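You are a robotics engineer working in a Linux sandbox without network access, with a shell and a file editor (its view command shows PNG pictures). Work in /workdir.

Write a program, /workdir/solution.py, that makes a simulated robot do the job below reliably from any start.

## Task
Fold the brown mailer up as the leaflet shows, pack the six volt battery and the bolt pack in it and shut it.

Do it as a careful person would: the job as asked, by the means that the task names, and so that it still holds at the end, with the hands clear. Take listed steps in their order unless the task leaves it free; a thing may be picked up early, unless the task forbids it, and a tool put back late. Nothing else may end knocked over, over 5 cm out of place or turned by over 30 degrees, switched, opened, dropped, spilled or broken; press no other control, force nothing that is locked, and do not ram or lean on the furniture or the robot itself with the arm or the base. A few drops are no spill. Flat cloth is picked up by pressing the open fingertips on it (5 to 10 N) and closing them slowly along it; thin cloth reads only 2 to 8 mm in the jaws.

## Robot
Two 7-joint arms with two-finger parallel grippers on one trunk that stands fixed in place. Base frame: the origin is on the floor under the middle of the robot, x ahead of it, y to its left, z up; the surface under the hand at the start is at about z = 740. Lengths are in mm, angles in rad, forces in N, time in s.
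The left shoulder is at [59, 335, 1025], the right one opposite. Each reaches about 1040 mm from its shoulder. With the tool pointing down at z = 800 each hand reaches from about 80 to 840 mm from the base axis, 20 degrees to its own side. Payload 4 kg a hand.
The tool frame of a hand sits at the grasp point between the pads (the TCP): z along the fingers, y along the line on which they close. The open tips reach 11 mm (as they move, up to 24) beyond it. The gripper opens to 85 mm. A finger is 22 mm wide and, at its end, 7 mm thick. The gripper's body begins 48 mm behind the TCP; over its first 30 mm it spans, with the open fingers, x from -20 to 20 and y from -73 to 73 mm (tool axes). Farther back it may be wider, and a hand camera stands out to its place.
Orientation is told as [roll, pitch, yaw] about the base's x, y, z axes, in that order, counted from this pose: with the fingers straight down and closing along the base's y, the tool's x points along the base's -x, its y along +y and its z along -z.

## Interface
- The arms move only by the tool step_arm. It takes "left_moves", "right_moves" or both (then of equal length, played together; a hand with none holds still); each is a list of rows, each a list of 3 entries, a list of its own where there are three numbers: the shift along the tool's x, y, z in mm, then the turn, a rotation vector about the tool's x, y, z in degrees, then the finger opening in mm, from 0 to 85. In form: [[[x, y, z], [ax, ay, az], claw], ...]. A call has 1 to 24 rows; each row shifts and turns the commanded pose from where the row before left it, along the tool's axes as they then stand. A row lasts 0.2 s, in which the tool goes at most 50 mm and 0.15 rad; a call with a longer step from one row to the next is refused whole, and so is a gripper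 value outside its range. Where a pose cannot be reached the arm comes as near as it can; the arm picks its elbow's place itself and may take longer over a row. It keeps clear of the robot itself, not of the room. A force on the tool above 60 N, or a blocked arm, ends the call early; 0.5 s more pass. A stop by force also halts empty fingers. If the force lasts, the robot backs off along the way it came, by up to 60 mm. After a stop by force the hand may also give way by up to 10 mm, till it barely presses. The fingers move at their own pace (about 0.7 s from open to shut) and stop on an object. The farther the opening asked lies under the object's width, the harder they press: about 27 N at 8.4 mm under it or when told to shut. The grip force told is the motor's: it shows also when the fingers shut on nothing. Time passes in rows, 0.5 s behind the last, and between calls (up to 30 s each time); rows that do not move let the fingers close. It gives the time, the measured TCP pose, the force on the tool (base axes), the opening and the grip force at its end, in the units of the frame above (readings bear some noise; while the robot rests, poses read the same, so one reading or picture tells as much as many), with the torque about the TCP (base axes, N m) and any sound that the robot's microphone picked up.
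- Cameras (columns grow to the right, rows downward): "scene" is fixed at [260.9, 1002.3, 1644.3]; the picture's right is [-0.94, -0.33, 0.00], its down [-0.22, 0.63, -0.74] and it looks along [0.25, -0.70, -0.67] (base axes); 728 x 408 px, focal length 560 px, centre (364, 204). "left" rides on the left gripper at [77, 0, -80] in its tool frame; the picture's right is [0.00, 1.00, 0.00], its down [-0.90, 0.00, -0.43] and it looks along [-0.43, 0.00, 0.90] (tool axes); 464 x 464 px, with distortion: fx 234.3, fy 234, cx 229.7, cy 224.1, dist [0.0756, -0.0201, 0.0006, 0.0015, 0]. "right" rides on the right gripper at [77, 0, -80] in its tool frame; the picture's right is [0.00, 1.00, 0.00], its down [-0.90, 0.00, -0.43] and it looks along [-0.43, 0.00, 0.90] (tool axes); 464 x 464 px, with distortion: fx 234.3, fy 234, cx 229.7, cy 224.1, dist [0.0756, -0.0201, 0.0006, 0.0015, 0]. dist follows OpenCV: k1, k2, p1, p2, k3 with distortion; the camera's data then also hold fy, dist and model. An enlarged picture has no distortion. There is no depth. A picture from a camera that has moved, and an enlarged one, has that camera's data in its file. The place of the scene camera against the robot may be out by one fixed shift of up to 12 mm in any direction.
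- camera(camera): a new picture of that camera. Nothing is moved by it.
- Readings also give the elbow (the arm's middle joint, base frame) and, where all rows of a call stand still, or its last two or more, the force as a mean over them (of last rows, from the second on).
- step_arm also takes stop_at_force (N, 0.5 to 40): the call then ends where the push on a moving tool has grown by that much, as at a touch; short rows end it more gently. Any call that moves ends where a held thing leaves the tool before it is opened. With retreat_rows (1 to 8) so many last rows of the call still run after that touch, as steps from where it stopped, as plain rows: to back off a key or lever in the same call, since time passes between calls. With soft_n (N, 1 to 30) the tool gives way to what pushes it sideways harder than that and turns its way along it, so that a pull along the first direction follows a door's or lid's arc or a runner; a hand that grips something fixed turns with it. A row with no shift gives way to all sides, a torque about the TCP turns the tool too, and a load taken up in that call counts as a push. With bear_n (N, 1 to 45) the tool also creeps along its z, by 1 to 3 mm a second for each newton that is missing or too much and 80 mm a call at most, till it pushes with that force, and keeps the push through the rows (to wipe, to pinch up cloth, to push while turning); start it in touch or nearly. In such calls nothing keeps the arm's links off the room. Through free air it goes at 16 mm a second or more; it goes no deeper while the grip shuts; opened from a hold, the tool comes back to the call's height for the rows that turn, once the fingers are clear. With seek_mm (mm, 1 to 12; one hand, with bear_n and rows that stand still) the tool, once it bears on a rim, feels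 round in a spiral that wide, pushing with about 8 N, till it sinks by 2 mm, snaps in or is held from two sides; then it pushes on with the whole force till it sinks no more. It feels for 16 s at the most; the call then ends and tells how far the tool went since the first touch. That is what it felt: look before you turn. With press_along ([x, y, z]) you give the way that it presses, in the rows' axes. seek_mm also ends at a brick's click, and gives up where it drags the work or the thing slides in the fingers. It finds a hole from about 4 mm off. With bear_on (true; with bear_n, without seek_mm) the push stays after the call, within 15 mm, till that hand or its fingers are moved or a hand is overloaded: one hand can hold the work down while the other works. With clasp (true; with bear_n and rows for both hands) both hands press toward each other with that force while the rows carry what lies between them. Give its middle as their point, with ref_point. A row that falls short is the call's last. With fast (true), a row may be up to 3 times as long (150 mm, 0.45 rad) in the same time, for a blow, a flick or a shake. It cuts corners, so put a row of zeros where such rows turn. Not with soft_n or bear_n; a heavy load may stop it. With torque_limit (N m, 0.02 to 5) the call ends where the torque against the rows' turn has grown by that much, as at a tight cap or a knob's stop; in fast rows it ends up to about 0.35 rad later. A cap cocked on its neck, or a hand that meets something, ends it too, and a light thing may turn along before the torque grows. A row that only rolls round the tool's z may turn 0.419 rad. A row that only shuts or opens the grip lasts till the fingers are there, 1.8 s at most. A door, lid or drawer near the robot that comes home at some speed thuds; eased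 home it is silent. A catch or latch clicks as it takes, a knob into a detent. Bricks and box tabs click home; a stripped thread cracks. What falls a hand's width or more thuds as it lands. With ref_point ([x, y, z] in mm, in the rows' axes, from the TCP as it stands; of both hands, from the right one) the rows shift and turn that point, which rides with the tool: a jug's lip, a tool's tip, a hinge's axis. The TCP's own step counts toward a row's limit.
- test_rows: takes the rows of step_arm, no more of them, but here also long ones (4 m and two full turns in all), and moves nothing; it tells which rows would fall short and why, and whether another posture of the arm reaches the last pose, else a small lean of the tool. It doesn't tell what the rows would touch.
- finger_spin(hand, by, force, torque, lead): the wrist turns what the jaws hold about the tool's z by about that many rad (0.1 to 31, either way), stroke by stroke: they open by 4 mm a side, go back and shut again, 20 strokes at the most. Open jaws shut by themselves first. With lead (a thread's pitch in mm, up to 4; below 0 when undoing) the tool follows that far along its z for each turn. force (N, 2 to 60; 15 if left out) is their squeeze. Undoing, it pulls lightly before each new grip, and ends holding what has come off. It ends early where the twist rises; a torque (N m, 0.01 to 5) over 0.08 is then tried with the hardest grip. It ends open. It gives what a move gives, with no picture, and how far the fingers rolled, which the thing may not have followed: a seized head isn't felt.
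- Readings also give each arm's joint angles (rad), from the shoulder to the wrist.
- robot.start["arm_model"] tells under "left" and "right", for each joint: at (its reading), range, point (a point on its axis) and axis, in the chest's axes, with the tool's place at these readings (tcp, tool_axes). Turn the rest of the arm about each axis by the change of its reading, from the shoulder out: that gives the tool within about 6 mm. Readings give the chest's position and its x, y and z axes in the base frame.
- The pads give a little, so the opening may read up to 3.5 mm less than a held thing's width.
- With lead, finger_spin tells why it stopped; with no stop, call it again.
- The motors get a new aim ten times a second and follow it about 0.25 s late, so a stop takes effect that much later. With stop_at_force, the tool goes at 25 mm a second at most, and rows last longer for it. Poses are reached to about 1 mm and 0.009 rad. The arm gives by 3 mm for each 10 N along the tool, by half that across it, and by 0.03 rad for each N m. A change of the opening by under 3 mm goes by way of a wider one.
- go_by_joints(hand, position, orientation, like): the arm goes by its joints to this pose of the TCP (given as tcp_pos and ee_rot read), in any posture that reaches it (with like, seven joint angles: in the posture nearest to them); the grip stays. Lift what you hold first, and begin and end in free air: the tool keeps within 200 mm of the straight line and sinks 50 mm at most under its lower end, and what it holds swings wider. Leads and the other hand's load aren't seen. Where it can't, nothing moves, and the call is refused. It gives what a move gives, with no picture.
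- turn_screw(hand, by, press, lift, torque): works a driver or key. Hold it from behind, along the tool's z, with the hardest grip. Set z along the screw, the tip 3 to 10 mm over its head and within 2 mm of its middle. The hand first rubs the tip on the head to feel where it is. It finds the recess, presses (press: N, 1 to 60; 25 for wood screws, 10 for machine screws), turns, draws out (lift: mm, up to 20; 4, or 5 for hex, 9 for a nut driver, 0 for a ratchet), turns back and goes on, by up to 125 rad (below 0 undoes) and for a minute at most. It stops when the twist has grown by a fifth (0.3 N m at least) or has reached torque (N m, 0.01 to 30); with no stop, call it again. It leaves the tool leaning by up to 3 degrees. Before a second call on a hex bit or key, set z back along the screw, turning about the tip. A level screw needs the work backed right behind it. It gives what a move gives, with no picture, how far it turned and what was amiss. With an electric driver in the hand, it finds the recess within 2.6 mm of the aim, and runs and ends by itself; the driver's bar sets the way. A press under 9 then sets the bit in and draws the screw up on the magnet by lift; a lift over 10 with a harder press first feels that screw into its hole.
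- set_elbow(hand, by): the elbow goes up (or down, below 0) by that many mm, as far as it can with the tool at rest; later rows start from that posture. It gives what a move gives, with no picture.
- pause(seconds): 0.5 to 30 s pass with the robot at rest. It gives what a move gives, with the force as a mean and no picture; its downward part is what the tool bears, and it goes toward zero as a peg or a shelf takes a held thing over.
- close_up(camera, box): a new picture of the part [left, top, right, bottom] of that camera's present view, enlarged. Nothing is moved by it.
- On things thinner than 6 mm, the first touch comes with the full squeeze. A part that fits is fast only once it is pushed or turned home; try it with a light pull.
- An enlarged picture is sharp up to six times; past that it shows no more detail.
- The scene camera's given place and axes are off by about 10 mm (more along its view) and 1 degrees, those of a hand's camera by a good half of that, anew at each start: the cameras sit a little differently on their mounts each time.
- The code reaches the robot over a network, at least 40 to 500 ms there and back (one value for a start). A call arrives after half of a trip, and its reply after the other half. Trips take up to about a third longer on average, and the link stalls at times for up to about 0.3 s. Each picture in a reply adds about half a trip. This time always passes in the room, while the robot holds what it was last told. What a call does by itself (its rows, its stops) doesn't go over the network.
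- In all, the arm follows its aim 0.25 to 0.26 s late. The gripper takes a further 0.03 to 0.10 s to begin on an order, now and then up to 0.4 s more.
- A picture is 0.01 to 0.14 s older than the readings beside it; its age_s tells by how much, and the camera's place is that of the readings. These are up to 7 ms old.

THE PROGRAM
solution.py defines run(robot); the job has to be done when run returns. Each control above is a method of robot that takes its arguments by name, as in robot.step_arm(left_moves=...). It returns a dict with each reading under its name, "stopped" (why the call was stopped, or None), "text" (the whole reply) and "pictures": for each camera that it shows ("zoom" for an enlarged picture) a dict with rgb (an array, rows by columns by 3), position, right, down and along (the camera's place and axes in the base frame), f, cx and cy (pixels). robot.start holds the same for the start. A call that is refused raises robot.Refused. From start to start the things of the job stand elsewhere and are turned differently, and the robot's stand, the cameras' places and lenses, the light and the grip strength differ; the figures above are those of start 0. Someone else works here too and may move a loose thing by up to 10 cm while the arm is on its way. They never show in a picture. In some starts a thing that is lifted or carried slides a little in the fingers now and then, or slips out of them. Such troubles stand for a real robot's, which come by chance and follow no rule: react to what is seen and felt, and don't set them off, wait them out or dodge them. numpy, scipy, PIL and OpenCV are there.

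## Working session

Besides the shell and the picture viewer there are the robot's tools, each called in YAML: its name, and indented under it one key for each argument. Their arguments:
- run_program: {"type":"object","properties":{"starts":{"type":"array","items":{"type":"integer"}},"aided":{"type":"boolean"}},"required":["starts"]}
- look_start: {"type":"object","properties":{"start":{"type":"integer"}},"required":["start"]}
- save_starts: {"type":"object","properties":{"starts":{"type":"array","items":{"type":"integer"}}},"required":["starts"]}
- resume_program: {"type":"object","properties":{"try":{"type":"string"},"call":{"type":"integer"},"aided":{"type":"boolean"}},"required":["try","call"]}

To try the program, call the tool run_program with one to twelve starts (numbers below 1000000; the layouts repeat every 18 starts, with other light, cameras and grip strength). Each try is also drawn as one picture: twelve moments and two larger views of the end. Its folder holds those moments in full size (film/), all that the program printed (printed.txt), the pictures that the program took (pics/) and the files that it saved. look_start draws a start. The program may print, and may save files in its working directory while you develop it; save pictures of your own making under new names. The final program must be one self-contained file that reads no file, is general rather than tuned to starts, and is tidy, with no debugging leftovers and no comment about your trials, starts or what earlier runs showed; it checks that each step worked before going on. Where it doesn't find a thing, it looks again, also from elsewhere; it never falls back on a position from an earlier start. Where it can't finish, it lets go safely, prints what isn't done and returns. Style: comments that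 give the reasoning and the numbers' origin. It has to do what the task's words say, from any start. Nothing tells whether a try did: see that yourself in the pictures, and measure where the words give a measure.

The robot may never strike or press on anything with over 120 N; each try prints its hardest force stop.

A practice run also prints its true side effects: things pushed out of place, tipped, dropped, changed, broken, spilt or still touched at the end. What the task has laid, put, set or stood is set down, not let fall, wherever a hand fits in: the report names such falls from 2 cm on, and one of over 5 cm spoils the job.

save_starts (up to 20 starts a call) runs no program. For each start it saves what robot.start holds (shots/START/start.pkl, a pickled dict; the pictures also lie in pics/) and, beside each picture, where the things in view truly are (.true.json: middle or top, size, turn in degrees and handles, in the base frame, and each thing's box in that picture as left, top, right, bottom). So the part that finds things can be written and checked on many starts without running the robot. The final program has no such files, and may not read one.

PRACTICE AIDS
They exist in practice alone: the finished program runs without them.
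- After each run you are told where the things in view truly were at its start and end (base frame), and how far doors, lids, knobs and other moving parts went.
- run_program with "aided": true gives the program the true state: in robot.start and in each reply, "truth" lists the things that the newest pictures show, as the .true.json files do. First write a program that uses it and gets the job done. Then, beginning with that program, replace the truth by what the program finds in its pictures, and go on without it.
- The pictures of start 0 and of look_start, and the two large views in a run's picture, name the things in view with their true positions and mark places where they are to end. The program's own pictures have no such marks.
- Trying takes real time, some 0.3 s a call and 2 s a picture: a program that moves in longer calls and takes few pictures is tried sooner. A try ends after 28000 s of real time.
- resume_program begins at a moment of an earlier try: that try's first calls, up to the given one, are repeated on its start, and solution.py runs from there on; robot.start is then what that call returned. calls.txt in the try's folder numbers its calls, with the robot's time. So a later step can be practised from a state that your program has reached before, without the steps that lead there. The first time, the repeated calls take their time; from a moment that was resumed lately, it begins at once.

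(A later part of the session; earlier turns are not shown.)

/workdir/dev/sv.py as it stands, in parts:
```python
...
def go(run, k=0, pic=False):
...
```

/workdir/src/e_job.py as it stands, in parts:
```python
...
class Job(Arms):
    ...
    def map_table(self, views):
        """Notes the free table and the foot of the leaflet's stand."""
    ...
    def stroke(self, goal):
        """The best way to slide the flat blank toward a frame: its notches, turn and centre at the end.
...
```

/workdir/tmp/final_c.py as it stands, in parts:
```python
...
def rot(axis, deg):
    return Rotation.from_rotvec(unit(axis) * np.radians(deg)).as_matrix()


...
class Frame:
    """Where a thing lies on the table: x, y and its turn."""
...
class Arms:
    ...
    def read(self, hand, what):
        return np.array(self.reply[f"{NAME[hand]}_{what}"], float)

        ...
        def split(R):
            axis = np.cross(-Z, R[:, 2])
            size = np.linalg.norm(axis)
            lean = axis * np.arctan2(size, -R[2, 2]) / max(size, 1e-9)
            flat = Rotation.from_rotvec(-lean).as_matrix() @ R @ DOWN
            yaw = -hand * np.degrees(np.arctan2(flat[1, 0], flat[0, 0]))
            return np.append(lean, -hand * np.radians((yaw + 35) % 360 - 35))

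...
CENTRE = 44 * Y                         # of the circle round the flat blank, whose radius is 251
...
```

View /workdir/runs/058_start1025/film.png

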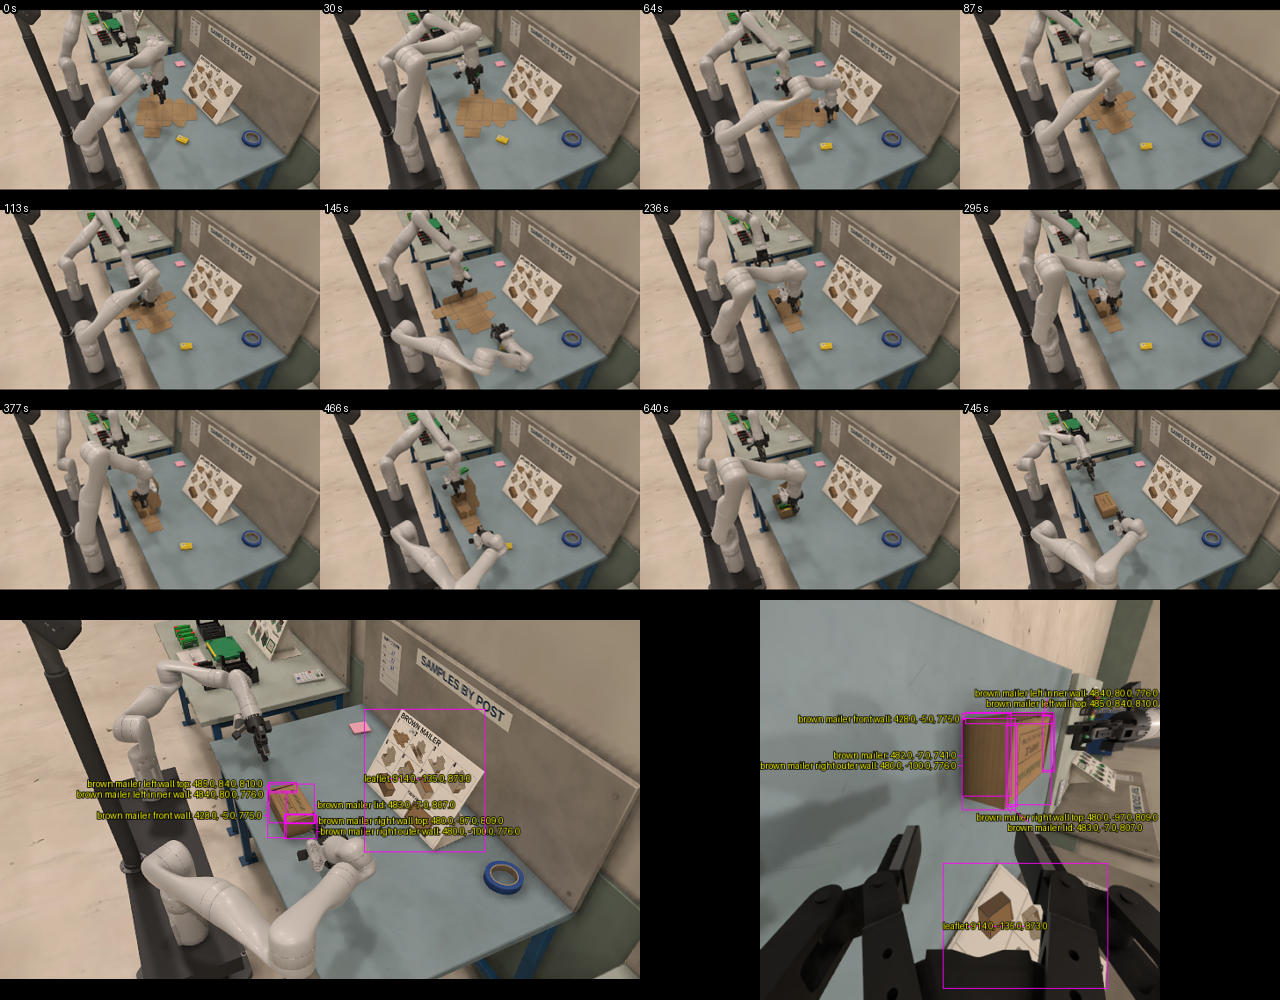

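run_program:
  starts: [2016,2017,2018,2019,2020,2021,2022,2023,2024]

```text
start 2016: the program ran to its end; ended at 696 s after 430 calls; force stops 0; side effects: none; picture: runs/059_start2016/film.png
truly, at the start (base frame, mm): brown mailer middle [580.0, 47.0, 741.0], turned 32.0 degrees; six volt battery middle [547.0, 415.0, 752.0], turned 7.0 degrees; brown mailer inside top [578.0, 50.0, 743.0], turned 32.0 degrees; bolt pack middle [638.0, -213.0, 749.0], turned -1.0 degrees; brown mailer left front ear middle [529.0, -87.0, 741.0], turned to -0.0 degrees (shut 90.0, open 0.0); brown mailer tuck flap middle [444.0, 266.0, 741.0], turned to -0.0 degrees (shut 90.0, open 0.0); brown mailer lid middle [488.0, 195.0, 741.0], turned to -0.0 degrees (shut 90.0, open 0.0); brown mailer left inner wall middle [409.0, -59.0, 741.0], turned to 0.0 degrees (shut 90.0, open 0.0); brown mailer left wall top middle [440.0, -40.0, 741.0], turned to 0.0 degrees (shut 90.0, open 0.0); brown mailer left outer wall middle [472.0, -20.0, 741.0], turned to -0.0 degrees (shut 90.0, open 0.0); brown mailer right lid wing middle [579.0, 252.0, 741.0], turned to 0.0 degrees (shut 90.0, open 0.0); brown mailer front wall middle [626.0, -28.0, 741.0], turned to 0.0 degrees (shut 90.0, open 0.0); brown mailer back wall middle [534.0, 122.0, 741.0], turned to -0.0 degrees (shut 90.0, open 0.0); brown mailer left lid wing middle [397.0, 139.0, 741.0], turned to 0.0 degrees (shut 90.0, open 0.0); brown mailer right back ear middle [631.0, 181.0, 741.0], turned to 0.0 degrees (shut 90.0, open 0.0); brown mailer left back ear middle [438.0, 61.0, 741.0], turned to 0.0 degrees (shut 90.0, open 0.0)
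truly, at the end (base frame, mm): brown mailer middle [492.0, 1.0, 741.0], turned -88.0 degrees; brown mailer left wall top middle [489.0, 91.0, 810.0], turned to 86.5 degrees (shut 90.0, open 0.0); brown mailer right wall top middle [495.0, -89.0, 809.0], turned to 92.2 degrees (shut 90.0, open 0.0); brown mailer left outer wall middle [489.0, 94.0, 776.0], turned to 89.6 degrees (shut 90.0, open 0.0); brown mailer right outer wall middle [495.0, -92.0, 776.0], turned to 89.6 degrees (shut 90.0, open 0.0); brown mailer left inner wall middle [489.0, 87.0, 776.0], turned to 92.9 degrees (shut 90.0, open 0.0); brown mailer right inner wall middle [495.0, -85.0, 776.0], turned to 87.2 degrees (shut 90.0, open 0.0); brown mailer left lid wing middle [491.0, 82.0, 782.0], turned to 92.5 degrees (shut 90.0, open 0.0); brown mailer lid middle [492.0, 1.0, 807.0], turned to 91.4 degrees (shut 90.0, open 0.0); brown mailer back wall middle [545.0, 3.0, 776.0], turned to 91.1 degrees (shut 90.0, open 0.0); brown mailer tuck flap middle [441.0, -1.0, 774.0], turned to 88.3 degrees (shut 90.0, open 0.0); brown mailer front wall middle [437.0, -1.0, 775.0], turned to 89.0 degrees (shut 90.0, open 0.0)
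truly, parts that move: brown mailer left front ear turns from 90 (shut) to 0 (open) degrees: -0 at the start, -25.2 to 163 on the way, 89.5 at the end; brown mailer tuck flap turns from 90 (shut) to 0 (open) degrees: -0 at the start, -0.3 to 113.2 on the way, 88.3 at the end; brown mailer lid turns from 90 (shut) to 0 (open) degrees: -0 at the start, -4 to 91.4 on the way, 91.4 at the end; brown mailer left inner wall turns from 90 (shut) to 0 (open) degrees: 0 at the start, 0 to 109.3 on the way, 92.9 at the end; brown mailer left wall top turns from 90 (shut) to 0 (open) degrees: 0 at the start, -0.9 to 96.8 on the way, 86.5 at the end; brown mailer left outer wall turns from 90 (shut) to 0 (open) degrees: -0 at the start, -2.3 to 90.4 on the way, 89.6 at the end; brown mailer right lid wing turns from 90 (shut) to 0 (open) degrees: 0 at the start, 0 to 154.4 on the way, 89.3 at the end; brown mailer front wall turns from 90 (shut) to 0 (open) degrees: 0 at the start, 0 to 145.7 on the way, 89 at the end
The mailer is folded, packed and shut.

start 2017: the program ran to its end; ended at 765 s after 426 calls; force stops 0; side effects: none; picture: runs/059_start2017/film.png
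truly, at the start (base frame, mm): brown mailer middle [454.0, -105.0, 741.0], turned -161.0 degrees; six volt battery middle [381.0, 177.0, 752.0], turned 3.0 degrees; brown mailer inside top [455.0, -109.0, 743.0], turned -161.0 degrees; bolt pack middle [555.0, -489.0, 749.0], turned 43.0 degrees; brown mailer front wall middle [425.0, -22.0, 741.0], turned to 0.0 degrees (shut 90.0, open 0.0); brown mailer left front ear middle [533.0, 14.0, 741.0], turned to -0.0 degrees (shut 90.0, open 0.0); brown mailer left outer wall middle [574.0, -63.0, 741.0], turned to -0.0 degrees (shut 90.0, open 0.0); brown mailer right front ear middle [318.0, -61.0, 741.0], turned to -0.0 degrees (shut 90.0, open 0.0); brown mailer left wall top middle [610.0, -51.0, 741.0], turned to 0.0 degrees (shut 90.0, open 0.0); brown mailer tuck flap middle [539.0, -348.0, 741.0], turned to -0.0 degrees (shut 90.0, open 0.0); brown mailer right lid wing middle [410.0, -305.0, 741.0], turned to 0.0 degrees (shut 90.0, open 0.0); brown mailer left inner wall middle [644.0, -38.0, 741.0], turned to 0.0 degrees (shut 90.0, open 0.0); brown mailer lid middle [511.0, -270.0, 741.0], turned to -0.0 degrees (shut 90.0, open 0.0); brown mailer right outer wall middle [334.0, -147.0, 741.0], turned to -0.0 degrees (shut 90.0, open 0.0); brown mailer back wall middle [483.0, -188.0, 741.0], turned to -0.0 degrees (shut 90.0, open 0.0); brown mailer left back ear middle [590.0, -149.0, 741.0], turned to 0.0 degrees (shut 90.0, open 0.0)
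truly, at the end (base frame, mm): brown mailer middle [496.0, -6.0, 741.0], turned -88.0 degrees; brown mailer right wall top middle [499.0, -96.0, 809.0], turned to 92.6 degrees (shut 90.0, open 0.0); brown mailer left wall top middle [492.0, 85.0, 810.0], turned to 88.3 degrees (shut 90.0, open 0.0); brown mailer right outer wall middle [500.0, -99.0, 776.0], turned to 89.6 degrees (shut 90.0, open 0.0); brown mailer left outer wall middle [492.0, 88.0, 776.0], turned to 89.6 degrees (shut 90.0, open 0.0); brown mailer right inner wall middle [499.0, -92.0, 776.0], turned to 86.8 degrees (shut 90.0, open 0.0); brown mailer left inner wall middle [493.0, 81.0, 776.0], turned to 91.1 degrees (shut 90.0, open 0.0); brown mailer left lid wing middle [494.0, 75.0, 782.0], turned to 93.3 degrees (shut 90.0, open 0.0); brown mailer lid middle [496.0, -6.0, 807.0], turned to 91.4 degrees (shut 90.0, open 0.0); brown mailer tuck flap middle [445.0, -8.0, 774.0], turned to 88.3 degrees (shut 90.0, open 0.0); brown mailer front wall middle [441.0, -8.0, 775.0], turned to 88.9 degrees (shut 90.0, open 0.0); brown mailer back wall middle [549.0, -3.0, 776.0], turned to 91.1 degrees (shut 90.0, open 0.0); leaflet middle [875.0, -90.0, 873.0], turned -86.0 degrees; sticky notes middle [900.0, 340.0, 745.0], turned -99.0 degrees
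truly, parts that move: brown mailer front wall turns from 90 (shut) to 0 (open) degrees: 0 at the start, 0 to 145.5 on the way, 88.9 at the end; brown mailer left front ear turns from 90 (shut) to 0 (open) degrees: -0 at the start, -24.8 to 161.4 on the way, 89.5 at the end; brown mailer left outer wall turns from 90 (shut) to 0 (open) degrees: -0 at the start, -3.8 to 90.4 on the way, 89.6 at the end; brown mailer right front ear turns from 90 (shut) to 0 (open) degrees: -0 at the start, -24.8 to 159.6 on the way, 90 at the end; brown mailer left wall top turns from 90 (shut) to 0 (open) degrees: 0 at the start, -0.9 to 98.6 on the way, 88.3 at the end; brown mailer tuck flap turns from 90 (shut) to 0 (open) degrees: -0 at the start, -0.3 to 113.4 on the way, 88.3 at the end; brown mailer right lid wing turns from 90 (shut) to 0 (open) degrees: 0 at the start, 0 to 161.2 on the way, 92.7 at the end; brown mailer left inner wall turns from 90 (shut) to 0 (open) degrees: 0 at the start, 0 to 106.7 on the way, 91.1 at the end
The mailer is folded, packed and shut.

start 2018: the program ran to its end; ended at 834 s after 437 calls; force stops 0; side effects: none; picture: runs/059_start2018/film.png
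truly, at the start (base frame, mm): brown mailer middle [553.0, -25.0, 741.0], turned -150.0 degrees; six volt battery middle [577.0, 260.0, 752.0], turned 119.0 degrees; brown mailer inside top [554.0, -29.0, 743.0], turned -150.0 degrees; bolt pack middle [510.0, -361.0, 749.0], turned -67.0 degrees; brown mailer right lid wing middle [546.0, -230.0, 741.0], turned to 0.0 degrees (shut 90.0, open 0.0); brown mailer right back ear middle [497.0, -157.0, 741.0], turned to 0.0 degrees (shut 90.0, open 0.0); brown mailer right outer wall middle [442.0, -89.0, 741.0], turned to -0.0 degrees (shut 90.0, open 0.0); brown mailer right wall top middle [409.0, -107.0, 741.0], turned to 0.0 degrees (shut 90.0, open 0.0); brown mailer lid middle [639.0, -177.0, 741.0], turned to -0.0 degrees (shut 90.0, open 0.0); brown mailer right inner wall middle [377.0, -126.0, 741.0], turned to 0.0 degrees (shut 90.0, open 0.0); brown mailer back wall middle [596.0, -102.0, 741.0], turned to -0.0 degrees (shut 90.0, open 0.0); brown mailer tuck flap middle [680.0, -249.0, 741.0], turned to -0.0 degrees (shut 90.0, open 0.0); brown mailer left front ear middle [608.0, 106.0, 741.0], turned to -0.0 degrees (shut 90.0, open 0.0); brown mailer front wall middle [509.0, 51.0, 741.0], turned to 0.0 degrees (shut 90.0, open 0.0); brown mailer right front ear middle [411.0, -7.0, 741.0], turned to -0.0 degrees (shut 90.0, open 0.0); brown mailer left lid wing middle [732.0, -124.0, 741.0], turned to 0.0 degrees (shut 90.0, open 0.0)
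truly, at the end (base frame, mm): brown mailer middle [492.0, -13.0, 741.0], turned -90.0 degrees; brown mailer left wall top middle [493.0, 77.0, 809.0], turned to 91.4 degrees (shut 90.0, open 0.0); brown mailer right wall top middle [492.0, -104.0, 809.0], turned to 92.2 degrees (shut 90.0, open 0.0); brown mailer left outer wall middle [493.0, 80.0, 776.0], turned to 89.6 degrees (shut 90.0, open 0.0); brown mailer right outer wall middle [492.0, -107.0, 776.0], turned to 89.6 degrees (shut 90.0, open 0.0); brown mailer left front ear middle [462.0, 77.0, 775.0], turned to 89.5 degrees (shut 90.0, open 0.0); brown mailer left inner wall middle [493.0, 73.0, 776.0], turned to 88.0 degrees (shut 90.0, open 0.0); brown mailer right inner wall middle [492.0, -100.0, 776.0], turned to 87.2 degrees (shut 90.0, open 0.0); brown mailer right front ear middle [461.0, -103.0, 775.0], turned to 89.9 degrees (shut 90.0, open 0.0); brown mailer left lid wing middle [495.0, 67.0, 782.0], turned to 94.4 degrees (shut 90.0, open 0.0); brown mailer lid middle [493.0, -13.0, 807.0], turned to 91.3 degrees (shut 90.0, open 0.0); brown mailer back wall middle [546.0, -14.0, 776.0], turned to 91.1 degrees (shut 90.0, open 0.0); brown mailer tuck flap middle [441.0, -13.0, 775.0], turned to 88.3 degrees (shut 90.0, open 0.0); brown mailer front wall middle [437.0, -13.0, 775.0], turned to 88.0 degrees (shut 90.0, open 0.0); leaflet middle [907.0, 71.0, 873.0], turned -89.0 degrees
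truly, parts that move: brown mailer right lid wing turns from 90 (shut) to 0 (open) degrees: 0 at the start, 0 to 163.5 on the way, 95.2 at the end; brown mailer right back ear turns from 90 (shut) to 0 (open) degrees: 0 at the start, -34 to 161.9 on the way, 90 at the end; brown mailer right outer wall turns from 90 (shut) to 0 (open) degrees: -0 at the start, -0.2 to 90.4 on the way, 89.6 at the end; brown mailer right wall top turns from 90 (shut) to 0 (open) degrees: 0 at the start, 0 to 97.8 on the way, 92.2 at the end; brown mailer lid turns from 90 (shut) to 0 (open) degrees: -0 at the start, -3 to 91.4 on the way, 91.3 at the end; brown mailer right inner wall turns from 90 (shut) to 0 (open) degrees: 0 at the start, 0 to 109.9 on the way, 87.2 at the end; brown mailer back wall turns from 90 (shut) to 0 (open) degrees: -0 at the start, -0.3 to 149.6 on the way, 91.1 at the end; brown mailer tuck flap turns from 90 (shut) to 0 (open) degrees: -0 at the start, -0.9 to 115.5 on the way, 88.3 at the end
The mailer is folded, packed and shut.

start 2019: the program ran to its end; ended at 722 s after 451 calls; force stops 0; side effects: none; picture: runs/059_start2019/film.png
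truly, at the start (base frame, mm): brown mailer middle [446.0, 52.0, 741.0], turned -104.0 degrees; six volt battery middle [625.0, 312.0, 752.0], turned 91.0 degrees; brown mailer inside top [450.0, 51.0, 743.0], turned -104.0 degrees; bolt pack middle [345.0, -230.0, 749.0], turned 114.0 degrees; brown mailer right back ear middle [502.0, -79.0, 741.0], turned to 0.0 degrees (shut 90.0, open 0.0); brown mailer right lid wing middle [588.0, -94.0, 741.0], turned to 0.0 degrees (shut 90.0, open 0.0); brown mailer right wall top middle [405.0, -108.0, 741.0], turned to 0.0 degrees (shut 90.0, open 0.0); brown mailer right outer wall middle [415.0, -72.0, 741.0], turned to -0.0 degrees (shut 90.0, open 0.0); brown mailer right inner wall middle [396.0, -143.0, 741.0], turned to 0.0 degrees (shut 90.0, open 0.0); brown mailer left inner wall middle [495.0, 248.0, 741.0], turned to 0.0 degrees (shut 90.0, open 0.0); brown mailer back wall middle [531.0, 31.0, 741.0], turned to -0.0 degrees (shut 90.0, open 0.0); brown mailer lid middle [615.0, 10.0, 741.0], turned to -0.0 degrees (shut 90.0, open 0.0); brown mailer left wall top middle [486.0, 212.0, 741.0], turned to 0.0 degrees (shut 90.0, open 0.0); brown mailer tuck flap middle [695.0, -11.0, 741.0], turned to -0.0 degrees (shut 90.0, open 0.0); brown mailer left outer wall middle [477.0, 176.0, 741.0], turned to -0.0 degrees (shut 90.0, open 0.0); brown mailer right front ear middle [334.0, -37.0, 741.0], turned to -0.0 degrees (shut 90.0, open 0.0)
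truly, at the end (base frame, mm): brown mailer middle [490.0, 0.0, 741.0], turned -90.0 degrees; brown mailer left wall top middle [490.0, 90.0, 809.0], turned to 91.6 degrees (shut 90.0, open 0.0); brown mailer right wall top middle [490.0, -90.0, 809.0], turned to 92.3 degrees (shut 90.0, open 0.0); brown mailer left outer wall middle [490.0, 93.0, 776.0], turned to 89.6 degrees (shut 90.0, open 0.0); brown mailer right outer wall middle [490.0, -94.0, 776.0], turned to 89.6 degrees (shut 90.0, open 0.0); brown mailer left inner wall middle [490.0, 86.0, 776.0], turned to 87.8 degrees (shut 90.0, open 0.0); brown mailer right front ear middle [460.0, -90.0, 775.0], turned to 89.9 degrees (shut 90.0, open 0.0); brown mailer right inner wall middle [490.0, -86.0, 776.0], turned to 87.1 degrees (shut 90.0, open 0.0); brown mailer right lid wing middle [492.0, -82.0, 782.0], turned to 90.7 degrees (shut 90.0, open 0.0); brown mailer lid middle [491.0, 0.0, 807.0], turned to 91.3 degrees (shut 90.0, open 0.0); brown mailer tuck flap middle [439.0, 0.0, 774.0], turned to 88.3 degrees (shut 90.0, open 0.0); brown mailer front wall middle [436.0, 0.0, 775.0], turned to 88.6 degrees (shut 90.0, open 0.0); brown mailer back wall middle [544.0, 0.0, 776.0], turned to 91.1 degrees (shut 90.0, open 0.0); leaflet middle [835.0, -60.0, 873.0], turned -91.0 degrees; masking tape middle [860.0, -440.0, 752.0], turned -78.0 degrees; sticky notes middle [850.0, 490.0, 745.0], turned -99.0 degrees
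truly, parts that move: brown mailer right back ear turns from 90 (shut) to 0 (open) degrees: 0 at the start, -44.2 to 155.9 on the way, 89.9 at the end; brown mailer right lid wing turns from 90 (shut) to 0 (open) degrees: 0 at the start, 0 to 164.1 on the way, 90.7 at the end; brown mailer right wall top turns from 90 (shut) to 0 (open) degrees: 0 at the start, 0 to 99 on the way, 92.3 at the end; brown mailer right outer wall turns from 90 (shut) to 0 (open) degrees: -0 at the start, -0 to 90.4 on the way, 89.6 at the end; brown mailer right inner wall turns from 90 (shut) to 0 (open) degrees: 0 at the start, 0 to 110.2 on the way, 87.1 at the end; brown mailer left inner wall turns from 90 (shut) to 0 (open) degrees: 0 at the start, 0 to 109.8 on the way, 87.8 at the end; brown mailer back wall turns from 90 (shut) to 0 (open) degrees: -0 at the start, -0.3 to 152.1 on the way, 91.1 at the end; brown mailer lid turns from 90 (shut) to 0 (open) degrees: -0 at the start, -3.9 to 91.4 on the way, 91.3 at the end
The mailer is folded, packed and shut.

start 2020: the program ran to its end; ended at 753 s after 481 calls; force stops 0; side effects: none; picture: runs/059_start2020/film.png
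truly, at the start (base frame, mm): brown mailer middle [511.0, -87.0, 741.0], turned 104.0 degrees; six volt battery middle [596.0, 203.0, 752.0], turned 3.0 degrees; brown mailer inside top [508.0, -88.0, 743.0], turned 104.0 degrees; bolt pack middle [591.0, -408.0, 749.0], turned 173.0 degrees; brown mailer right inner wall middle [463.0, 109.0, 741.0], turned to 0.0 degrees (shut 90.0, open 0.0); brown mailer right wall top middle [472.0, 74.0, 741.0], turned to 0.0 degrees (shut 90.0, open 0.0); brown mailer right front ear middle [568.0, 45.0, 741.0], turned to -0.0 degrees (shut 90.0, open 0.0); brown mailer right outer wall middle [481.0, 37.0, 741.0], turned to -0.0 degrees (shut 90.0, open 0.0); brown mailer right back ear middle [400.0, 3.0, 741.0], turned to 0.0 degrees (shut 90.0, open 0.0); brown mailer front wall middle [597.0, -66.0, 741.0], turned to 0.0 degrees (shut 90.0, open 0.0); brown mailer left back ear middle [455.0, -218.0, 741.0], turned to 0.0 degrees (shut 90.0, open 0.0); brown mailer back wall middle [426.0, -108.0, 741.0], turned to -0.0 degrees (shut 90.0, open 0.0); brown mailer left wall top middle [551.0, -247.0, 741.0], turned to 0.0 degrees (shut 90.0, open 0.0); brown mailer left inner wall middle [560.0, -282.0, 741.0], turned to 0.0 degrees (shut 90.0, open 0.0); brown mailer left outer wall middle [542.0, -210.0, 741.0], turned to -0.0 degrees (shut 90.0, open 0.0); brown mailer right lid wing middle [317.0, -24.0, 741.0], turned to 0.0 degrees (shut 90.0, open 0.0)
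truly, at the end (base frame, mm): brown mailer middle [494.0, -2.0, 741.0], turned -88.0 degrees; brown mailer right wall top middle [496.0, -92.0, 809.0], turned to 92.6 degrees (shut 90.0, open 0.0); brown mailer left wall top middle [491.0, 88.0, 809.0], turned to 91.3 degrees (shut 90.0, open 0.0); brown mailer right outer wall middle [496.0, -95.0, 776.0], turned to 89.6 degrees (shut 90.0, open 0.0); brown mailer left outer wall middle [491.0, 92.0, 776.0], turned to 89.6 degrees (shut 90.0, open 0.0); brown mailer right inner wall middle [496.0, -88.0, 776.0], turned to 86.8 degrees (shut 90.0, open 0.0); brown mailer left inner wall middle [491.0, 84.0, 776.0], turned to 88.1 degrees (shut 90.0, open 0.0); brown mailer left front ear middle [460.0, 87.0, 775.0], turned to 89.5 degrees (shut 90.0, open 0.0); brown mailer right lid wing middle [498.0, -82.0, 782.0], turned to 94.4 degrees (shut 90.0, open 0.0); brown mailer left lid wing middle [493.0, 79.0, 782.0], turned to 93.1 degrees (shut 90.0, open 0.0); brown mailer lid middle [494.0, -2.0, 807.0], turned to 91.3 degrees (shut 90.0, open 0.0); brown mailer tuck flap middle [442.0, -3.0, 774.0], turned to 88.3 degrees (shut 90.0, open 0.0); brown mailer front wall middle [439.0, -3.0, 775.0], turned to 88.1 degrees (shut 90.0, open 0.0); brown mailer back wall middle [547.0, 0.0, 776.0], turned to 91.1 degrees (shut 90.0, open 0.0); leaflet middle [813.0, -38.0, 873.0], turned -88.0 degrees; sticky notes middle [850.0, 340.0, 745.0], turned -99.0 degrees
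truly, parts that move: brown mailer right inner wall turns from 90 (shut) to 0 (open) degrees: 0 at the start, 0 to 99.2 on the way, 86.8 at the end; brown mailer right wall top turns from 90 (shut) to 0 (open) degrees: 0 at the start, 0 to 97.7 on the way, 92.6 at the end; brown mailer right front ear turns from 90 (shut) to 0 (open) degrees: -0 at the start, -27.9 to 161.5 on the way, 89.6 at the end; brown mailer right outer wall turns from 90 (shut) to 0 (open) degrees: -0 at the start, -0 to 90.4 on the way, 89.6 at the end; brown mailer right back ear turns from 90 (shut) to 0 (open) degrees: 0 at the start, -40.5 to 158.2 on the way, 89.9 at the end; brown mailer front wall turns from 90 (shut) to 0 (open) degrees: 0 at the start, 0 to 147.1 on the way, 88.1 at the end; brown mailer left back ear turns from 90 (shut) to 0 (open) degrees: 0 at the start, -40.5 to 156.2 on the way, 89.5 at the end; brown mailer back wall turns from 90 (shut) to 0 (open) degrees: -0 at the start, -0.3 to 151.1 on the way, 91.1 at the end
packing the battery: the battery has slid in the fingers
packing the battery: the battery did not reach the floor of the box
The mailer is folded, packed and shut.

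start 2021: the program ran to its end; ended at 584 s after 405 calls; force stops 0; side effects: none; picture: runs/059_start2021/film.png
truly, at the start (base frame, mm): brown mailer middle [347.0, 9.0, 741.0], turned -78.0 degrees; six volt battery middle [414.0, 269.0, 752.0], turned -146.0 degrees; brown mailer inside top [351.0, 10.0, 743.0], turned -78.0 degrees; bolt pack middle [533.0, -317.0, 749.0], turned 25.0 degrees; brown mailer left lid wing middle [496.0, 149.0, 741.0], turned to 0.0 degrees (shut 90.0, open 0.0); brown mailer left back ear middle [408.0, 138.0, 741.0], turned to 0.0 degrees (shut 90.0, open 0.0); brown mailer lid middle [518.0, 44.0, 741.0], turned to -0.0 degrees (shut 90.0, open 0.0); brown mailer tuck flap middle [599.0, 61.0, 741.0], turned to -0.0 degrees (shut 90.0, open 0.0); brown mailer left wall top middle [313.0, 170.0, 741.0], turned to 0.0 degrees (shut 90.0, open 0.0); brown mailer left inner wall middle [306.0, 206.0, 741.0], turned to 0.0 degrees (shut 90.0, open 0.0); brown mailer left outer wall middle [321.0, 134.0, 741.0], turned to -0.0 degrees (shut 90.0, open 0.0); brown mailer back wall middle [433.0, 27.0, 741.0], turned to -0.0 degrees (shut 90.0, open 0.0); brown mailer right inner wall middle [388.0, -189.0, 741.0], turned to 0.0 degrees (shut 90.0, open 0.0); brown mailer right wall top middle [381.0, -153.0, 741.0], turned to 0.0 degrees (shut 90.0, open 0.0); leaflet middle [764.0, 44.0, 873.0], turned -97.0 degrees; brown mailer right back ear middle [455.0, -85.0, 741.0], turned to 0.0 degrees (shut 90.0, open 0.0)
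truly, at the end (base frame, mm): brown mailer middle [372.0, 45.0, 741.0], turned -165.0 degrees; six volt battery middle [409.0, 426.0, 752.0], turned -160.0 degrees; brown mailer inside top [373.0, 41.0, 743.0], turned -165.0 degrees; bolt pack middle [535.0, -424.0, 749.0], turned 160.0 degrees; brown mailer right lid wing middle [313.0, -151.0, 742.0], turned to 0.0 degrees (shut 90.0, open 0.0); brown mailer tuck flap middle [438.0, -204.0, 741.0], turned to 0.0 degrees (shut 90.0, open 0.0); brown mailer lid middle [417.0, -124.0, 741.0], turned to 0.0 degrees (shut 90.0, open 0.0); brown mailer right back ear middle [284.0, -68.0, 742.0], turned to 0.0 degrees (shut 90.0, open 0.0); brown mailer front wall middle [350.0, 129.0, 742.0], turned to 0.0 degrees (shut 90.0, open 0.0); brown mailer back wall middle [395.0, -41.0, 741.0], turned to -0.0 degrees (shut 90.0, open 0.0); brown mailer left front ear middle [460.0, 157.0, 742.0], turned to 0.0 degrees (shut 90.0, open 0.0); brown mailer left lid wing middle [520.0, -97.0, 742.0], turned to 0.0 degrees (shut 90.0, open 0.0); brown mailer right front ear middle [240.0, 99.0, 742.0], turned to 0.0 degrees (shut 90.0, open 0.0); brown mailer right outer wall middle [249.0, 12.0, 742.0], turned to 0.0 degrees (shut 90.0, open 0.0); brown mailer right wall top middle [213.0, 3.0, 742.0], turned to 0.1 degrees (shut 90.0, open 0.0); brown mailer right inner wall middle [177.0, -7.0, 742.0], turned to 0.0 degrees (shut 90.0, open 0.0)
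truly, parts that move: brown mailer left lid wing turns from 90 (shut) to 0 (open) degrees: 0 at the start, 0 to 0 on the way, 0 at the end; brown mailer left back ear turns from 90 (shut) to 0 (open) degrees: 0 at the start, 0 to 0 on the way, 0 at the end; brown mailer lid turns from 90 (shut) to 0 (open) degrees: -0 at the start, -0 to -0 on the way, 0 at the end; brown mailer tuck flap turns from 90 (shut) to 0 (open) degrees: -0 at the start, -0 to -0 on the way, 0 at the end; brown mailer left wall top turns from 90 (shut) to 0 (open) degrees: 0 at the start, 0 to 0 on the way, 0 at the end; brown mailer left inner wall turns from 90 (shut) to 0 (open) degrees: 0 at the start, 0 to 0 on the way, 0 at the end; brown mailer left outer wall turns from 90 (shut) to 0 (open) degrees: -0 at the start, -0 to -0 on the way, 0 at the end; brown mailer back wall turns from 90 (shut) to 0 (open) degrees: -0 at the start, -0 to -0 on the way, -0 at the end
folding the front wall: the mailer could not be turned
folding the front wall: the mailer could not be turned
folding the front wall: the mailer could not be turned
folding the front wall: the mailer could not be turned
folding the front wall: the mailer could not be turned
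Not done: folding the front wall, folding the back wall, folding the right ears, folding the left ears, locking the left side, locking the right side, packing the battery, packing the bolt pack, folding the left wing, folding the right wing, shutting the lid.

start 2022: the program ran to its end; ended at 697 s after 443 calls; force stops 0; side effects: none; picture: runs/059_start2022/film.png
truly, at the start (base frame, mm): brown mailer middle [406.0, 19.0, 741.0], turned -91.0 degrees; six volt battery middle [580.0, 340.0, 752.0], turned -140.0 degrees; brown mailer inside top [410.0, 19.0, 743.0], turned -91.0 degrees; bolt pack middle [452.0, -278.0, 749.0], turned -20.0 degrees; brown mailer right back ear middle [490.0, -97.0, 741.0], turned to 0.0 degrees (shut 90.0, open 0.0); brown mailer right lid wing middle [578.0, -92.0, 741.0], turned to 0.0 degrees (shut 90.0, open 0.0); brown mailer right wall top middle [403.0, -146.0, 741.0], turned to 0.0 degrees (shut 90.0, open 0.0); brown mailer right outer wall middle [403.0, -109.0, 741.0], turned to -0.0 degrees (shut 90.0, open 0.0); brown mailer right inner wall middle [402.0, -183.0, 741.0], turned to 0.0 degrees (shut 90.0, open 0.0); brown mailer back wall middle [494.0, 17.0, 741.0], turned to -0.0 degrees (shut 90.0, open 0.0); brown mailer lid middle [580.0, 15.0, 741.0], turned to -0.0 degrees (shut 90.0, open 0.0); brown mailer left inner wall middle [410.0, 220.0, 741.0], turned to 0.0 degrees (shut 90.0, open 0.0); brown mailer right front ear middle [317.0, -94.0, 741.0], turned to -0.0 degrees (shut 90.0, open 0.0); brown mailer tuck flap middle [663.0, 14.0, 741.0], turned to -0.0 degrees (shut 90.0, open 0.0); brown mailer left wall top middle [409.0, 183.0, 741.0], turned to 0.0 degrees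 (shut 90.0, open 0.0); leaflet middle [797.0, -52.0, 873.0], turned -104.0 degrees
truly, at the end (base frame, mm): brown mailer middle [464.0, -3.0, 741.0], turned -88.0 degrees; brown mailer left wall top middle [461.0, 87.0, 810.0], turned to 86.0 degrees (shut 90.0, open 0.0); brown mailer right wall top middle [466.0, -93.0, 809.0], turned to 92.6 degrees (shut 90.0, open 0.0); brown mailer left outer wall middle [461.0, 91.0, 776.0], turned to 89.6 degrees (shut 90.0, open 0.0); brown mailer right outer wall middle [466.0, -96.0, 776.0], turned to 89.6 degrees (shut 90.0, open 0.0); brown mailer right front ear middle [436.0, -94.0, 774.0], turned to 89.9 degrees (shut 90.0, open 0.0); brown mailer left inner wall middle [461.0, 83.0, 777.0], turned to 93.4 degrees (shut 90.0, open 0.0); brown mailer right inner wall middle [466.0, -89.0, 776.0], turned to 86.8 degrees (shut 90.0, open 0.0); brown mailer left lid wing middle [463.0, 78.0, 782.0], turned to 91.7 degrees (shut 90.0, open 0.0); brown mailer lid middle [464.0, -3.0, 807.0], turned to 91.4 degrees (shut 90.0, open 0.0); brown mailer tuck flap middle [412.0, -4.0, 774.0], turned to 88.3 degrees (shut 90.0, open 0.0); brown mailer front wall middle [409.0, -4.0, 775.0], turned to 89.2 degrees (shut 90.0, open 0.0); brown mailer back wall middle [517.0, -1.0, 776.0], turned to 91.1 degrees (shut 90.0, open 0.0); leaflet middle [797.0, -52.0, 873.0], turned -104.0 degrees
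truly, parts that move: brown mailer right back ear turns from 90 (shut) to 0 (open) degrees: 0 at the start, -30.1 to 153.9 on the way, 89.5 at the end; brown mailer right lid wing turns from 90 (shut) to 0 (open) degrees: 0 at the start, 0 to 157.2 on the way, 91.5 at the end; brown mailer right wall top turns from 90 (shut) to 0 (open) degrees: 0 at the start, 0 to 99.4 on the way, 92.6 at the end; brown mailer right outer wall turns from 90 (shut) to 0 (open) degrees: -0 at the start, -0 to 90.4 on the way, 89.6 at the end; brown mailer right inner wall turns from 90 (shut) to 0 (open) degrees: 0 at the start, 0 to 109.9 on the way, 86.8 at the end; brown mailer back wall turns from 90 (shut) to 0 (open) degrees: -0 at the start, -0.3 to 148.7 on the way, 91.1 at the end; brown mailer lid turns from 90 (shut) to 0 (open) degrees: -0 at the start, -4.9 to 91.4 on the way, 91.4 at the end; brown mailer left inner wall turns from 90 (shut) to 0 (open) degrees: 0 at the start, 0 to 109 on the way, 93.4 at the end
The mailer is folded, packed and shut.

start 2023: the program ran to its end; ended at 800 s after 466 calls; force stops 0; side effects: none; picture: runs/059_start2023/film.png
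truly, at the start (base frame, mm): brown mailer middle [475.0, 137.0, 741.0], turned 49.0 degrees; six volt battery middle [343.0, 402.0, 752.0], turned -35.0 degrees; brown mailer inside top [472.0, 140.0, 743.0], turned 49.0 degrees; bolt pack middle [468.0, -246.0, 749.0], turned 30.0 degrees; brown mailer right lid wing middle [414.0, 332.0, 741.0], turned to 0.0 degrees (shut 90.0, open 0.0); brown mailer left inner wall middle [343.0, -15.0, 741.0], turned to 0.0 degrees (shut 90.0, open 0.0); brown mailer left wall top middle [367.0, 13.0, 741.0], turned to 0.0 degrees (shut 90.0, open 0.0); brown mailer right back ear middle [485.0, 280.0, 741.0], turned to 0.0 degrees (shut 90.0, open 0.0); brown mailer left outer wall middle [391.0, 41.0, 741.0], turned to -0.0 degrees (shut 90.0, open 0.0); brown mailer left front ear middle [465.0, -6.0, 741.0], turned to -0.0 degrees (shut 90.0, open 0.0); brown mailer right inner wall middle [608.0, 289.0, 741.0], turned to 0.0 degrees (shut 90.0, open 0.0); brown mailer right wall top middle [583.0, 261.0, 741.0], turned to 0.0 degrees (shut 90.0, open 0.0); brown mailer right outer wall middle [559.0, 233.0, 741.0], turned to -0.0 degrees (shut 90.0, open 0.0); brown mailer left back ear middle [335.0, 108.0, 741.0], turned to 0.0 degrees (shut 90.0, open 0.0); brown mailer lid middle [344.0, 252.0, 741.0], turned to -0.0 degrees (shut 90.0, open 0.0); brown mailer back wall middle [409.0, 195.0, 741.0], turned to -0.0 degrees (shut 90.0, open 0.0)
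truly, at the end (base frame, mm): brown mailer middle [490.0, -6.0, 741.0], turned -87.0 degrees; brown mailer right wall top middle [494.0, -96.0, 809.0], turned to 90.7 degrees (shut 90.0, open 0.0); brown mailer left wall top middle [485.0, 84.0, 809.0], turned to 91.7 degrees (shut 90.0, open 0.0); brown mailer right outer wall middle [494.0, -100.0, 776.0], turned to 89.6 degrees (shut 90.0, open 0.0); brown mailer left outer wall middle [485.0, 87.0, 776.0], turned to 89.6 degrees (shut 90.0, open 0.0); brown mailer right inner wall middle [494.0, -92.0, 776.0], turned to 88.7 degrees (shut 90.0, open 0.0); brown mailer left inner wall middle [485.0, 80.0, 776.0], turned to 87.7 degrees (shut 90.0, open 0.0); brown mailer left lid wing middle [487.0, 75.0, 782.0], turned to 92.4 degrees (shut 90.0, open 0.0); brown mailer lid middle [490.0, -6.0, 807.0], turned to 91.3 degrees (shut 90.0, open 0.0); brown mailer tuck flap middle [438.0, -9.0, 774.0], turned to 88.3 degrees (shut 90.0, open 0.0); brown mailer front wall middle [435.0, -9.0, 775.0], turned to 88.9 degrees (shut 90.0, open 0.0); brown mailer back wall middle [543.0, -4.0, 776.0], turned to 91.1 degrees (shut 90.0, open 0.0); leaflet middle [816.0, -65.0, 873.0], turned -104.0 degrees; masking tape middle [860.0, -440.0, 752.0], turned -78.0 degrees
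truly, parts that move: brown mailer right lid wing turns from 90 (shut) to 0 (open) degrees: 0 at the start, 0 to 161.6 on the way, 93.9 at the end; brown mailer left inner wall turns from 90 (shut) to 0 (open) degrees: 0 at the start, 0 to 104.3 on the way, 87.7 at the end; brown mailer left wall top turns from 90 (shut) to 0 (open) degrees: 0 at the start, -0.8 to 99 on the way, 91.7 at the end; brown mailer right back ear turns from 90 (shut) to 0 (open) degrees: 0 at the start, -43.7 to 157.7 on the way, 90 at the end; brown mailer left outer wall turns from 90 (shut) to 0 (open) degrees: -0 at the start, -2.7 to 90.4 on the way, 89.6 at the end; brown mailer left front ear turns from 90 (shut) to 0 (open) degrees: -0 at the start, -25.1 to 158.4 on the way, 89.5 at the end; brown mailer right inner wall turns from 90 (shut) to 0 (open) degrees: 0 at the start, 0 to 110.1 on the way, 88.7 at the end; brown mailer right wall top turns from 90 (shut) to 0 (open) degrees: 0 at the start, 0 to 98.9 on the way, 90.7 at the end
packing the battery: the battery did not reach the floor of the box
The mailer is folded, packed and shut.

start 2024: the program ran to its end; ended at 750 s after 447 calls; force stops 0; side effects: none; picture: runs/059_start2024/film.png
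truly, at the start (base frame, mm): brown mailer middle [535.0, -88.0, 741.0], turned 94.0 degrees; six volt battery middle [382.0, 199.0, 752.0], turned 78.0 degrees; brown mailer inside top [531.0, -88.0, 743.0], turned 94.0 degrees; bolt pack middle [440.0, -371.0, 749.0], turned 16.0 degrees; brown mailer right inner wall middle [520.0, 113.0, 741.0], turned to 0.0 degrees (shut 90.0, open 0.0); brown mailer left inner wall middle [550.0, -289.0, 741.0], turned to 0.0 degrees (shut 90.0, open 0.0); brown mailer right wall top middle [523.0, 76.0, 741.0], turned to 0.0 degrees (shut 90.0, open 0.0); brown mailer left wall top middle [548.0, -252.0, 741.0], turned to 0.0 degrees (shut 90.0, open 0.0); brown mailer right outer wall middle [526.0, 39.0, 741.0], turned to -0.0 degrees (shut 90.0, open 0.0); brown mailer left outer wall middle [545.0, -215.0, 741.0], turned to -0.0 degrees (shut 90.0, open 0.0); brown mailer right front ear middle [613.0, 32.0, 741.0], turned to -0.0 degrees (shut 90.0, open 0.0); brown mailer right back ear middle [441.0, 19.0, 741.0], turned to 0.0 degrees (shut 90.0, open 0.0); brown mailer left back ear middle [457.0, -208.0, 741.0], turned to 0.0 degrees (shut 90.0, open 0.0); brown mailer left front ear middle [630.0, -195.0, 741.0], turned to -0.0 degrees (shut 90.0, open 0.0); brown mailer right lid wing middle [354.0, 6.0, 741.0], turned to 0.0 degrees (shut 90.0, open 0.0); brown mailer left lid wing middle [370.0, -208.0, 741.0], turned to 0.0 degrees (shut 90.0, open 0.0)
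truly, at the end (base frame, mm): brown mailer middle [448.0, -7.0, 741.0], turned -88.0 degrees; brown mailer left wall top middle [445.0, 83.0, 809.0], turned to 91.0 degrees (shut 90.0, open 0.0); brown mailer right wall top middle [451.0, -97.0, 809.0], turned to 92.7 degrees (shut 90.0, open 0.0); brown mailer left outer wall middle [445.0, 86.0, 776.0], turned to 89.6 degrees (shut 90.0, open 0.0); brown mailer right outer wall middle [451.0, -101.0, 776.0], turned to 89.6 degrees (shut 90.0, open 0.0); brown mailer left inner wall middle [445.0, 79.0, 776.0], turned to 88.4 degrees (shut 90.0, open 0.0); brown mailer left front ear middle [414.0, 82.0, 774.0], turned to 89.5 degrees (shut 90.0, open 0.0); brown mailer right inner wall middle [451.0, -94.0, 776.0], turned to 86.7 degrees (shut 90.0, open 0.0); brown mailer left lid wing middle [447.0, 74.0, 782.0], turned to 92.8 degrees (shut 90.0, open 0.0); brown mailer right lid wing middle [452.0, -88.0, 782.0], turned to 92.7 degrees (shut 90.0, open 0.0); brown mailer lid middle [448.0, -7.0, 807.0], turned to 91.4 degrees (shut 90.0, open 0.0); brown mailer back wall middle [501.0, -6.0, 776.0], turned to 91.1 degrees (shut 90.0, open 0.0); brown mailer tuck flap middle [396.0, -9.0, 774.0], turned to 88.3 degrees (shut 90.0, open 0.0); brown mailer front wall middle [393.0, -9.0, 775.0], turned to 89.1 degrees (shut 90.0, open 0.0); leaflet middle [779.0, -35.0, 873.0], turned -79.0 degrees; sticky notes middle [850.0, 390.0, 745.0], turned -99.0 degrees
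truly, parts that move: brown mailer right inner wall turns from 90 (shut) to 0 (open) degrees: 0 at the start, 0 to 110 on the way, 86.7 at the end; brown mailer left inner wall turns from 90 (shut) to 0 (open) degrees: 0 at the start, 0 to 108.4 on the way, 88.4 at the end; brown mailer right wall top turns from 90 (shut) to 0 (open) degrees: 0 at the start, 0 to 99.1 on the way, 92.7 at the end; brown mailer left wall top turns from 90 (shut) to 0 (open) degrees: 0 at the start, -1 to 99 on the way, 91 at the end; brown mailer right outer wall turns from 90 (shut) to 0 (open) degrees: -0 at the start, -0 to 90.4 on the way, 89.6 at the end; brown mailer left outer wall turns from 90 (shut) to 0 (open) degrees: -0 at the start, -3.7 to 90.4 on the way, 89.6 at the end; brown mailer right front ear turns from 90 (shut) to 0 (open) degrees: -0 at the start, -25.8 to 157.1 on the way, 89.9 at the end; brown mailer right back ear turns from 90 (shut) to 0 (open) degrees: 0 at the start, -51.1 to 159.5 on the way, 90 at the end
The mailer is folded, packed and shut.
```

```bash
cd /workdir && cat > tmp/f6.py <<'E'
import sys; sys.argv=['x']
exec(open('/workdir/dev/sv.py').read().split("if __name__ == '__main__':\n    for r")[0])
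for r in ('059_start2021','055_start131','049_start113'):
    views,blank=go(r)
    j=Job.__new__(Job); j.mailer=blank; j.items={}; j.map_table(views); print(r,'far',j.far_edge)
    goal=Frame(min(480,j.far_edge-275),44,180)
    for k in range(5):
        n,turn,end=j.stroke(goal); f=blank.frame
        place=end-rot(Z,f.yaw+turn)@CENTRE
        print('  ',f.xyt,'turn',round(turn,1),'->',place[:2],[n[h][0][:2] for h in n])
        blank.state.update(x=place[0],y=place[1],yaw=f.yaw+turn)
E
python3 tmp/f6.py | cut -c1-200; sed -n '20,60p' runs/059_start2021/calls.txt | cut -c1-170
```

```text
059_start2021 [330.   4. 280.] [346.53   9.44 281.83] [0. 0. 0. 0. 0. 0. 0.] 0.0 [ 1. -1.] [ 3.7 -2.3  5.8  0.1 -0.4  0.5 -3.  -4.7 13.4 -0.  -0.   0.1 -4.8 -1.7  1.3  0.7 -0.8 -0.9]
059_start2021 far 660.0
   [346.53   9.44 281.83] turn -88.4 -> [374.79  42.8 ] [array([140.3,  55.5]), array([-140.3,  -55.5])]
   [374.79  42.8  193.42] turn -13.4 -> [385. 114.] [array([ 78. , 221.8]), array([-140.3,  -55.5])]
   [385. 114. 180.] turn 0.0 -> [385. 114.] [array([ 78. , 221.8]), array([-140.3,  -55.5])]
   [385. 114. 180.] turn 0.0 -> [385. 114.] [array([ 78. , 221.8]), array([-140.3,  -55.5])]
   [385. 114. 180.] turn 0.0 -> [385. 114.] [array([ 78. , 221.8]), array([-140.3,  -55.5])]
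055_start131 [362.   4. 280.] [347.7    8.9  281.89] [0. 0. 0. 0. 0. 0. 0.] 0.0 [-1. -1.] [ -1.5   0.5  -1.3   0.5  -0.3  -0.5  -4.3   2.5 -15.9  -0.1   0.5   0.2   6.1   5.3   4.7  -0.6  -1.2   0.4]
055_start131 far 670.0
   [347.7    8.9  281.89] turn -88.5 -> [384.79  42.8 ] [array([140.3,  55.5]), array([-140.3,  -55.5])]
   [384.79  42.8  193.42] turn -13.4 -> [395. 114.] [array([ 78. , 221.8]), array([-140.3,  -55.5])]
   [395. 114. 180.] turn 0.0 -> [395. 114.] [array([ 78. , 221.8]), array([-140.3,  -55.5])]
   [395. 114. 180.] turn 0.0 -> [395. 114.] [array([ 78. , 221.8]), array([-140.3,  -55.5])]
   [395. 114. 180.] turn 0.0 -> [395. 114.] [array([ 78. , 221.8]), array([-140.3,  -55.5])]
049_start113 [346.   4. 280.] [346.81   8.39 281.79] [0. 0. 0. 0. 0. 0. 0.] 0.0 [0.  0.5] [-2.8  1.8  4.8  0.1  0.2  0.3  0.5  5.6 -1.1 -0.5  0.1  0.1  2.1  6.4  0.3  0.1  0.7 -0.3]
049_start113 far 665.0
   [346.81   8.39 281.79] turn -88.4 -> [379.79  42.8 ] [array([140.3,  55.5]), array([-140.3,  -55.5])]
   [379.79  42.8  193.42] turn -13.4 -> [390. 114.] [array([ 78. , 221.8]), array([-140.3,  -55.5])]
   [390. 114. 180.] turn 0.0 -> [390. 114.] [array([ 78. , 221.8]), array([-140.3,  -55.5])]
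   [390. 114. 180.] turn 0.0 -> [390. 114.] [array([ 78. , 221.8]), array([-140.3,  -55.5])]
   [390. 114. 180.] turn 0.0 -> [390. 114.] [array([ 78. , 221.8]), array([-140.3,  -55.5])]
20 33.5 s step_arm
21 35.0 s step_arm
22 36.1 s step_arm
23 37.2 s step_arm
24 37.5 s camera
25 42.6 s step_arm
26 43.8 s step_arm
27 44.0 s camera
28 45.6 s step_arm
29 47.9 s step_arm
30 49.8 s step_arm
31 50.7 s step_arm
32 55.0 s step_arm
33 56.6 s step_arm
34 57.7 s step_arm
35 58.8 s step_arm
36 59.1 s camera
37 60.8 s step_arm
38 62.3 s step_arm
39 64.7 s step_arm
40 64.9 s camera
41 65.2 s camera
42 65.6 s close_up
43 68.7 s step_arm
44 70.0 s step_arm
45 72.5 s step_arm
46 78.0 s step_arm
47 81.8 s step_arm
48 83.5 s step_arm
49 84.8 s step_arm
50 86.1 s step_arm
51 89.6 s step_arm
52 89.8 s camera
53 90.2 s camera
54 90.7 s close_up
55 94.0 s step_arm
56 95.2 s step_arm
57 97.7 s step_arm
58 99.0 s step_arm
59 101.5 s step_arm
60 102.9 s step_arm
```

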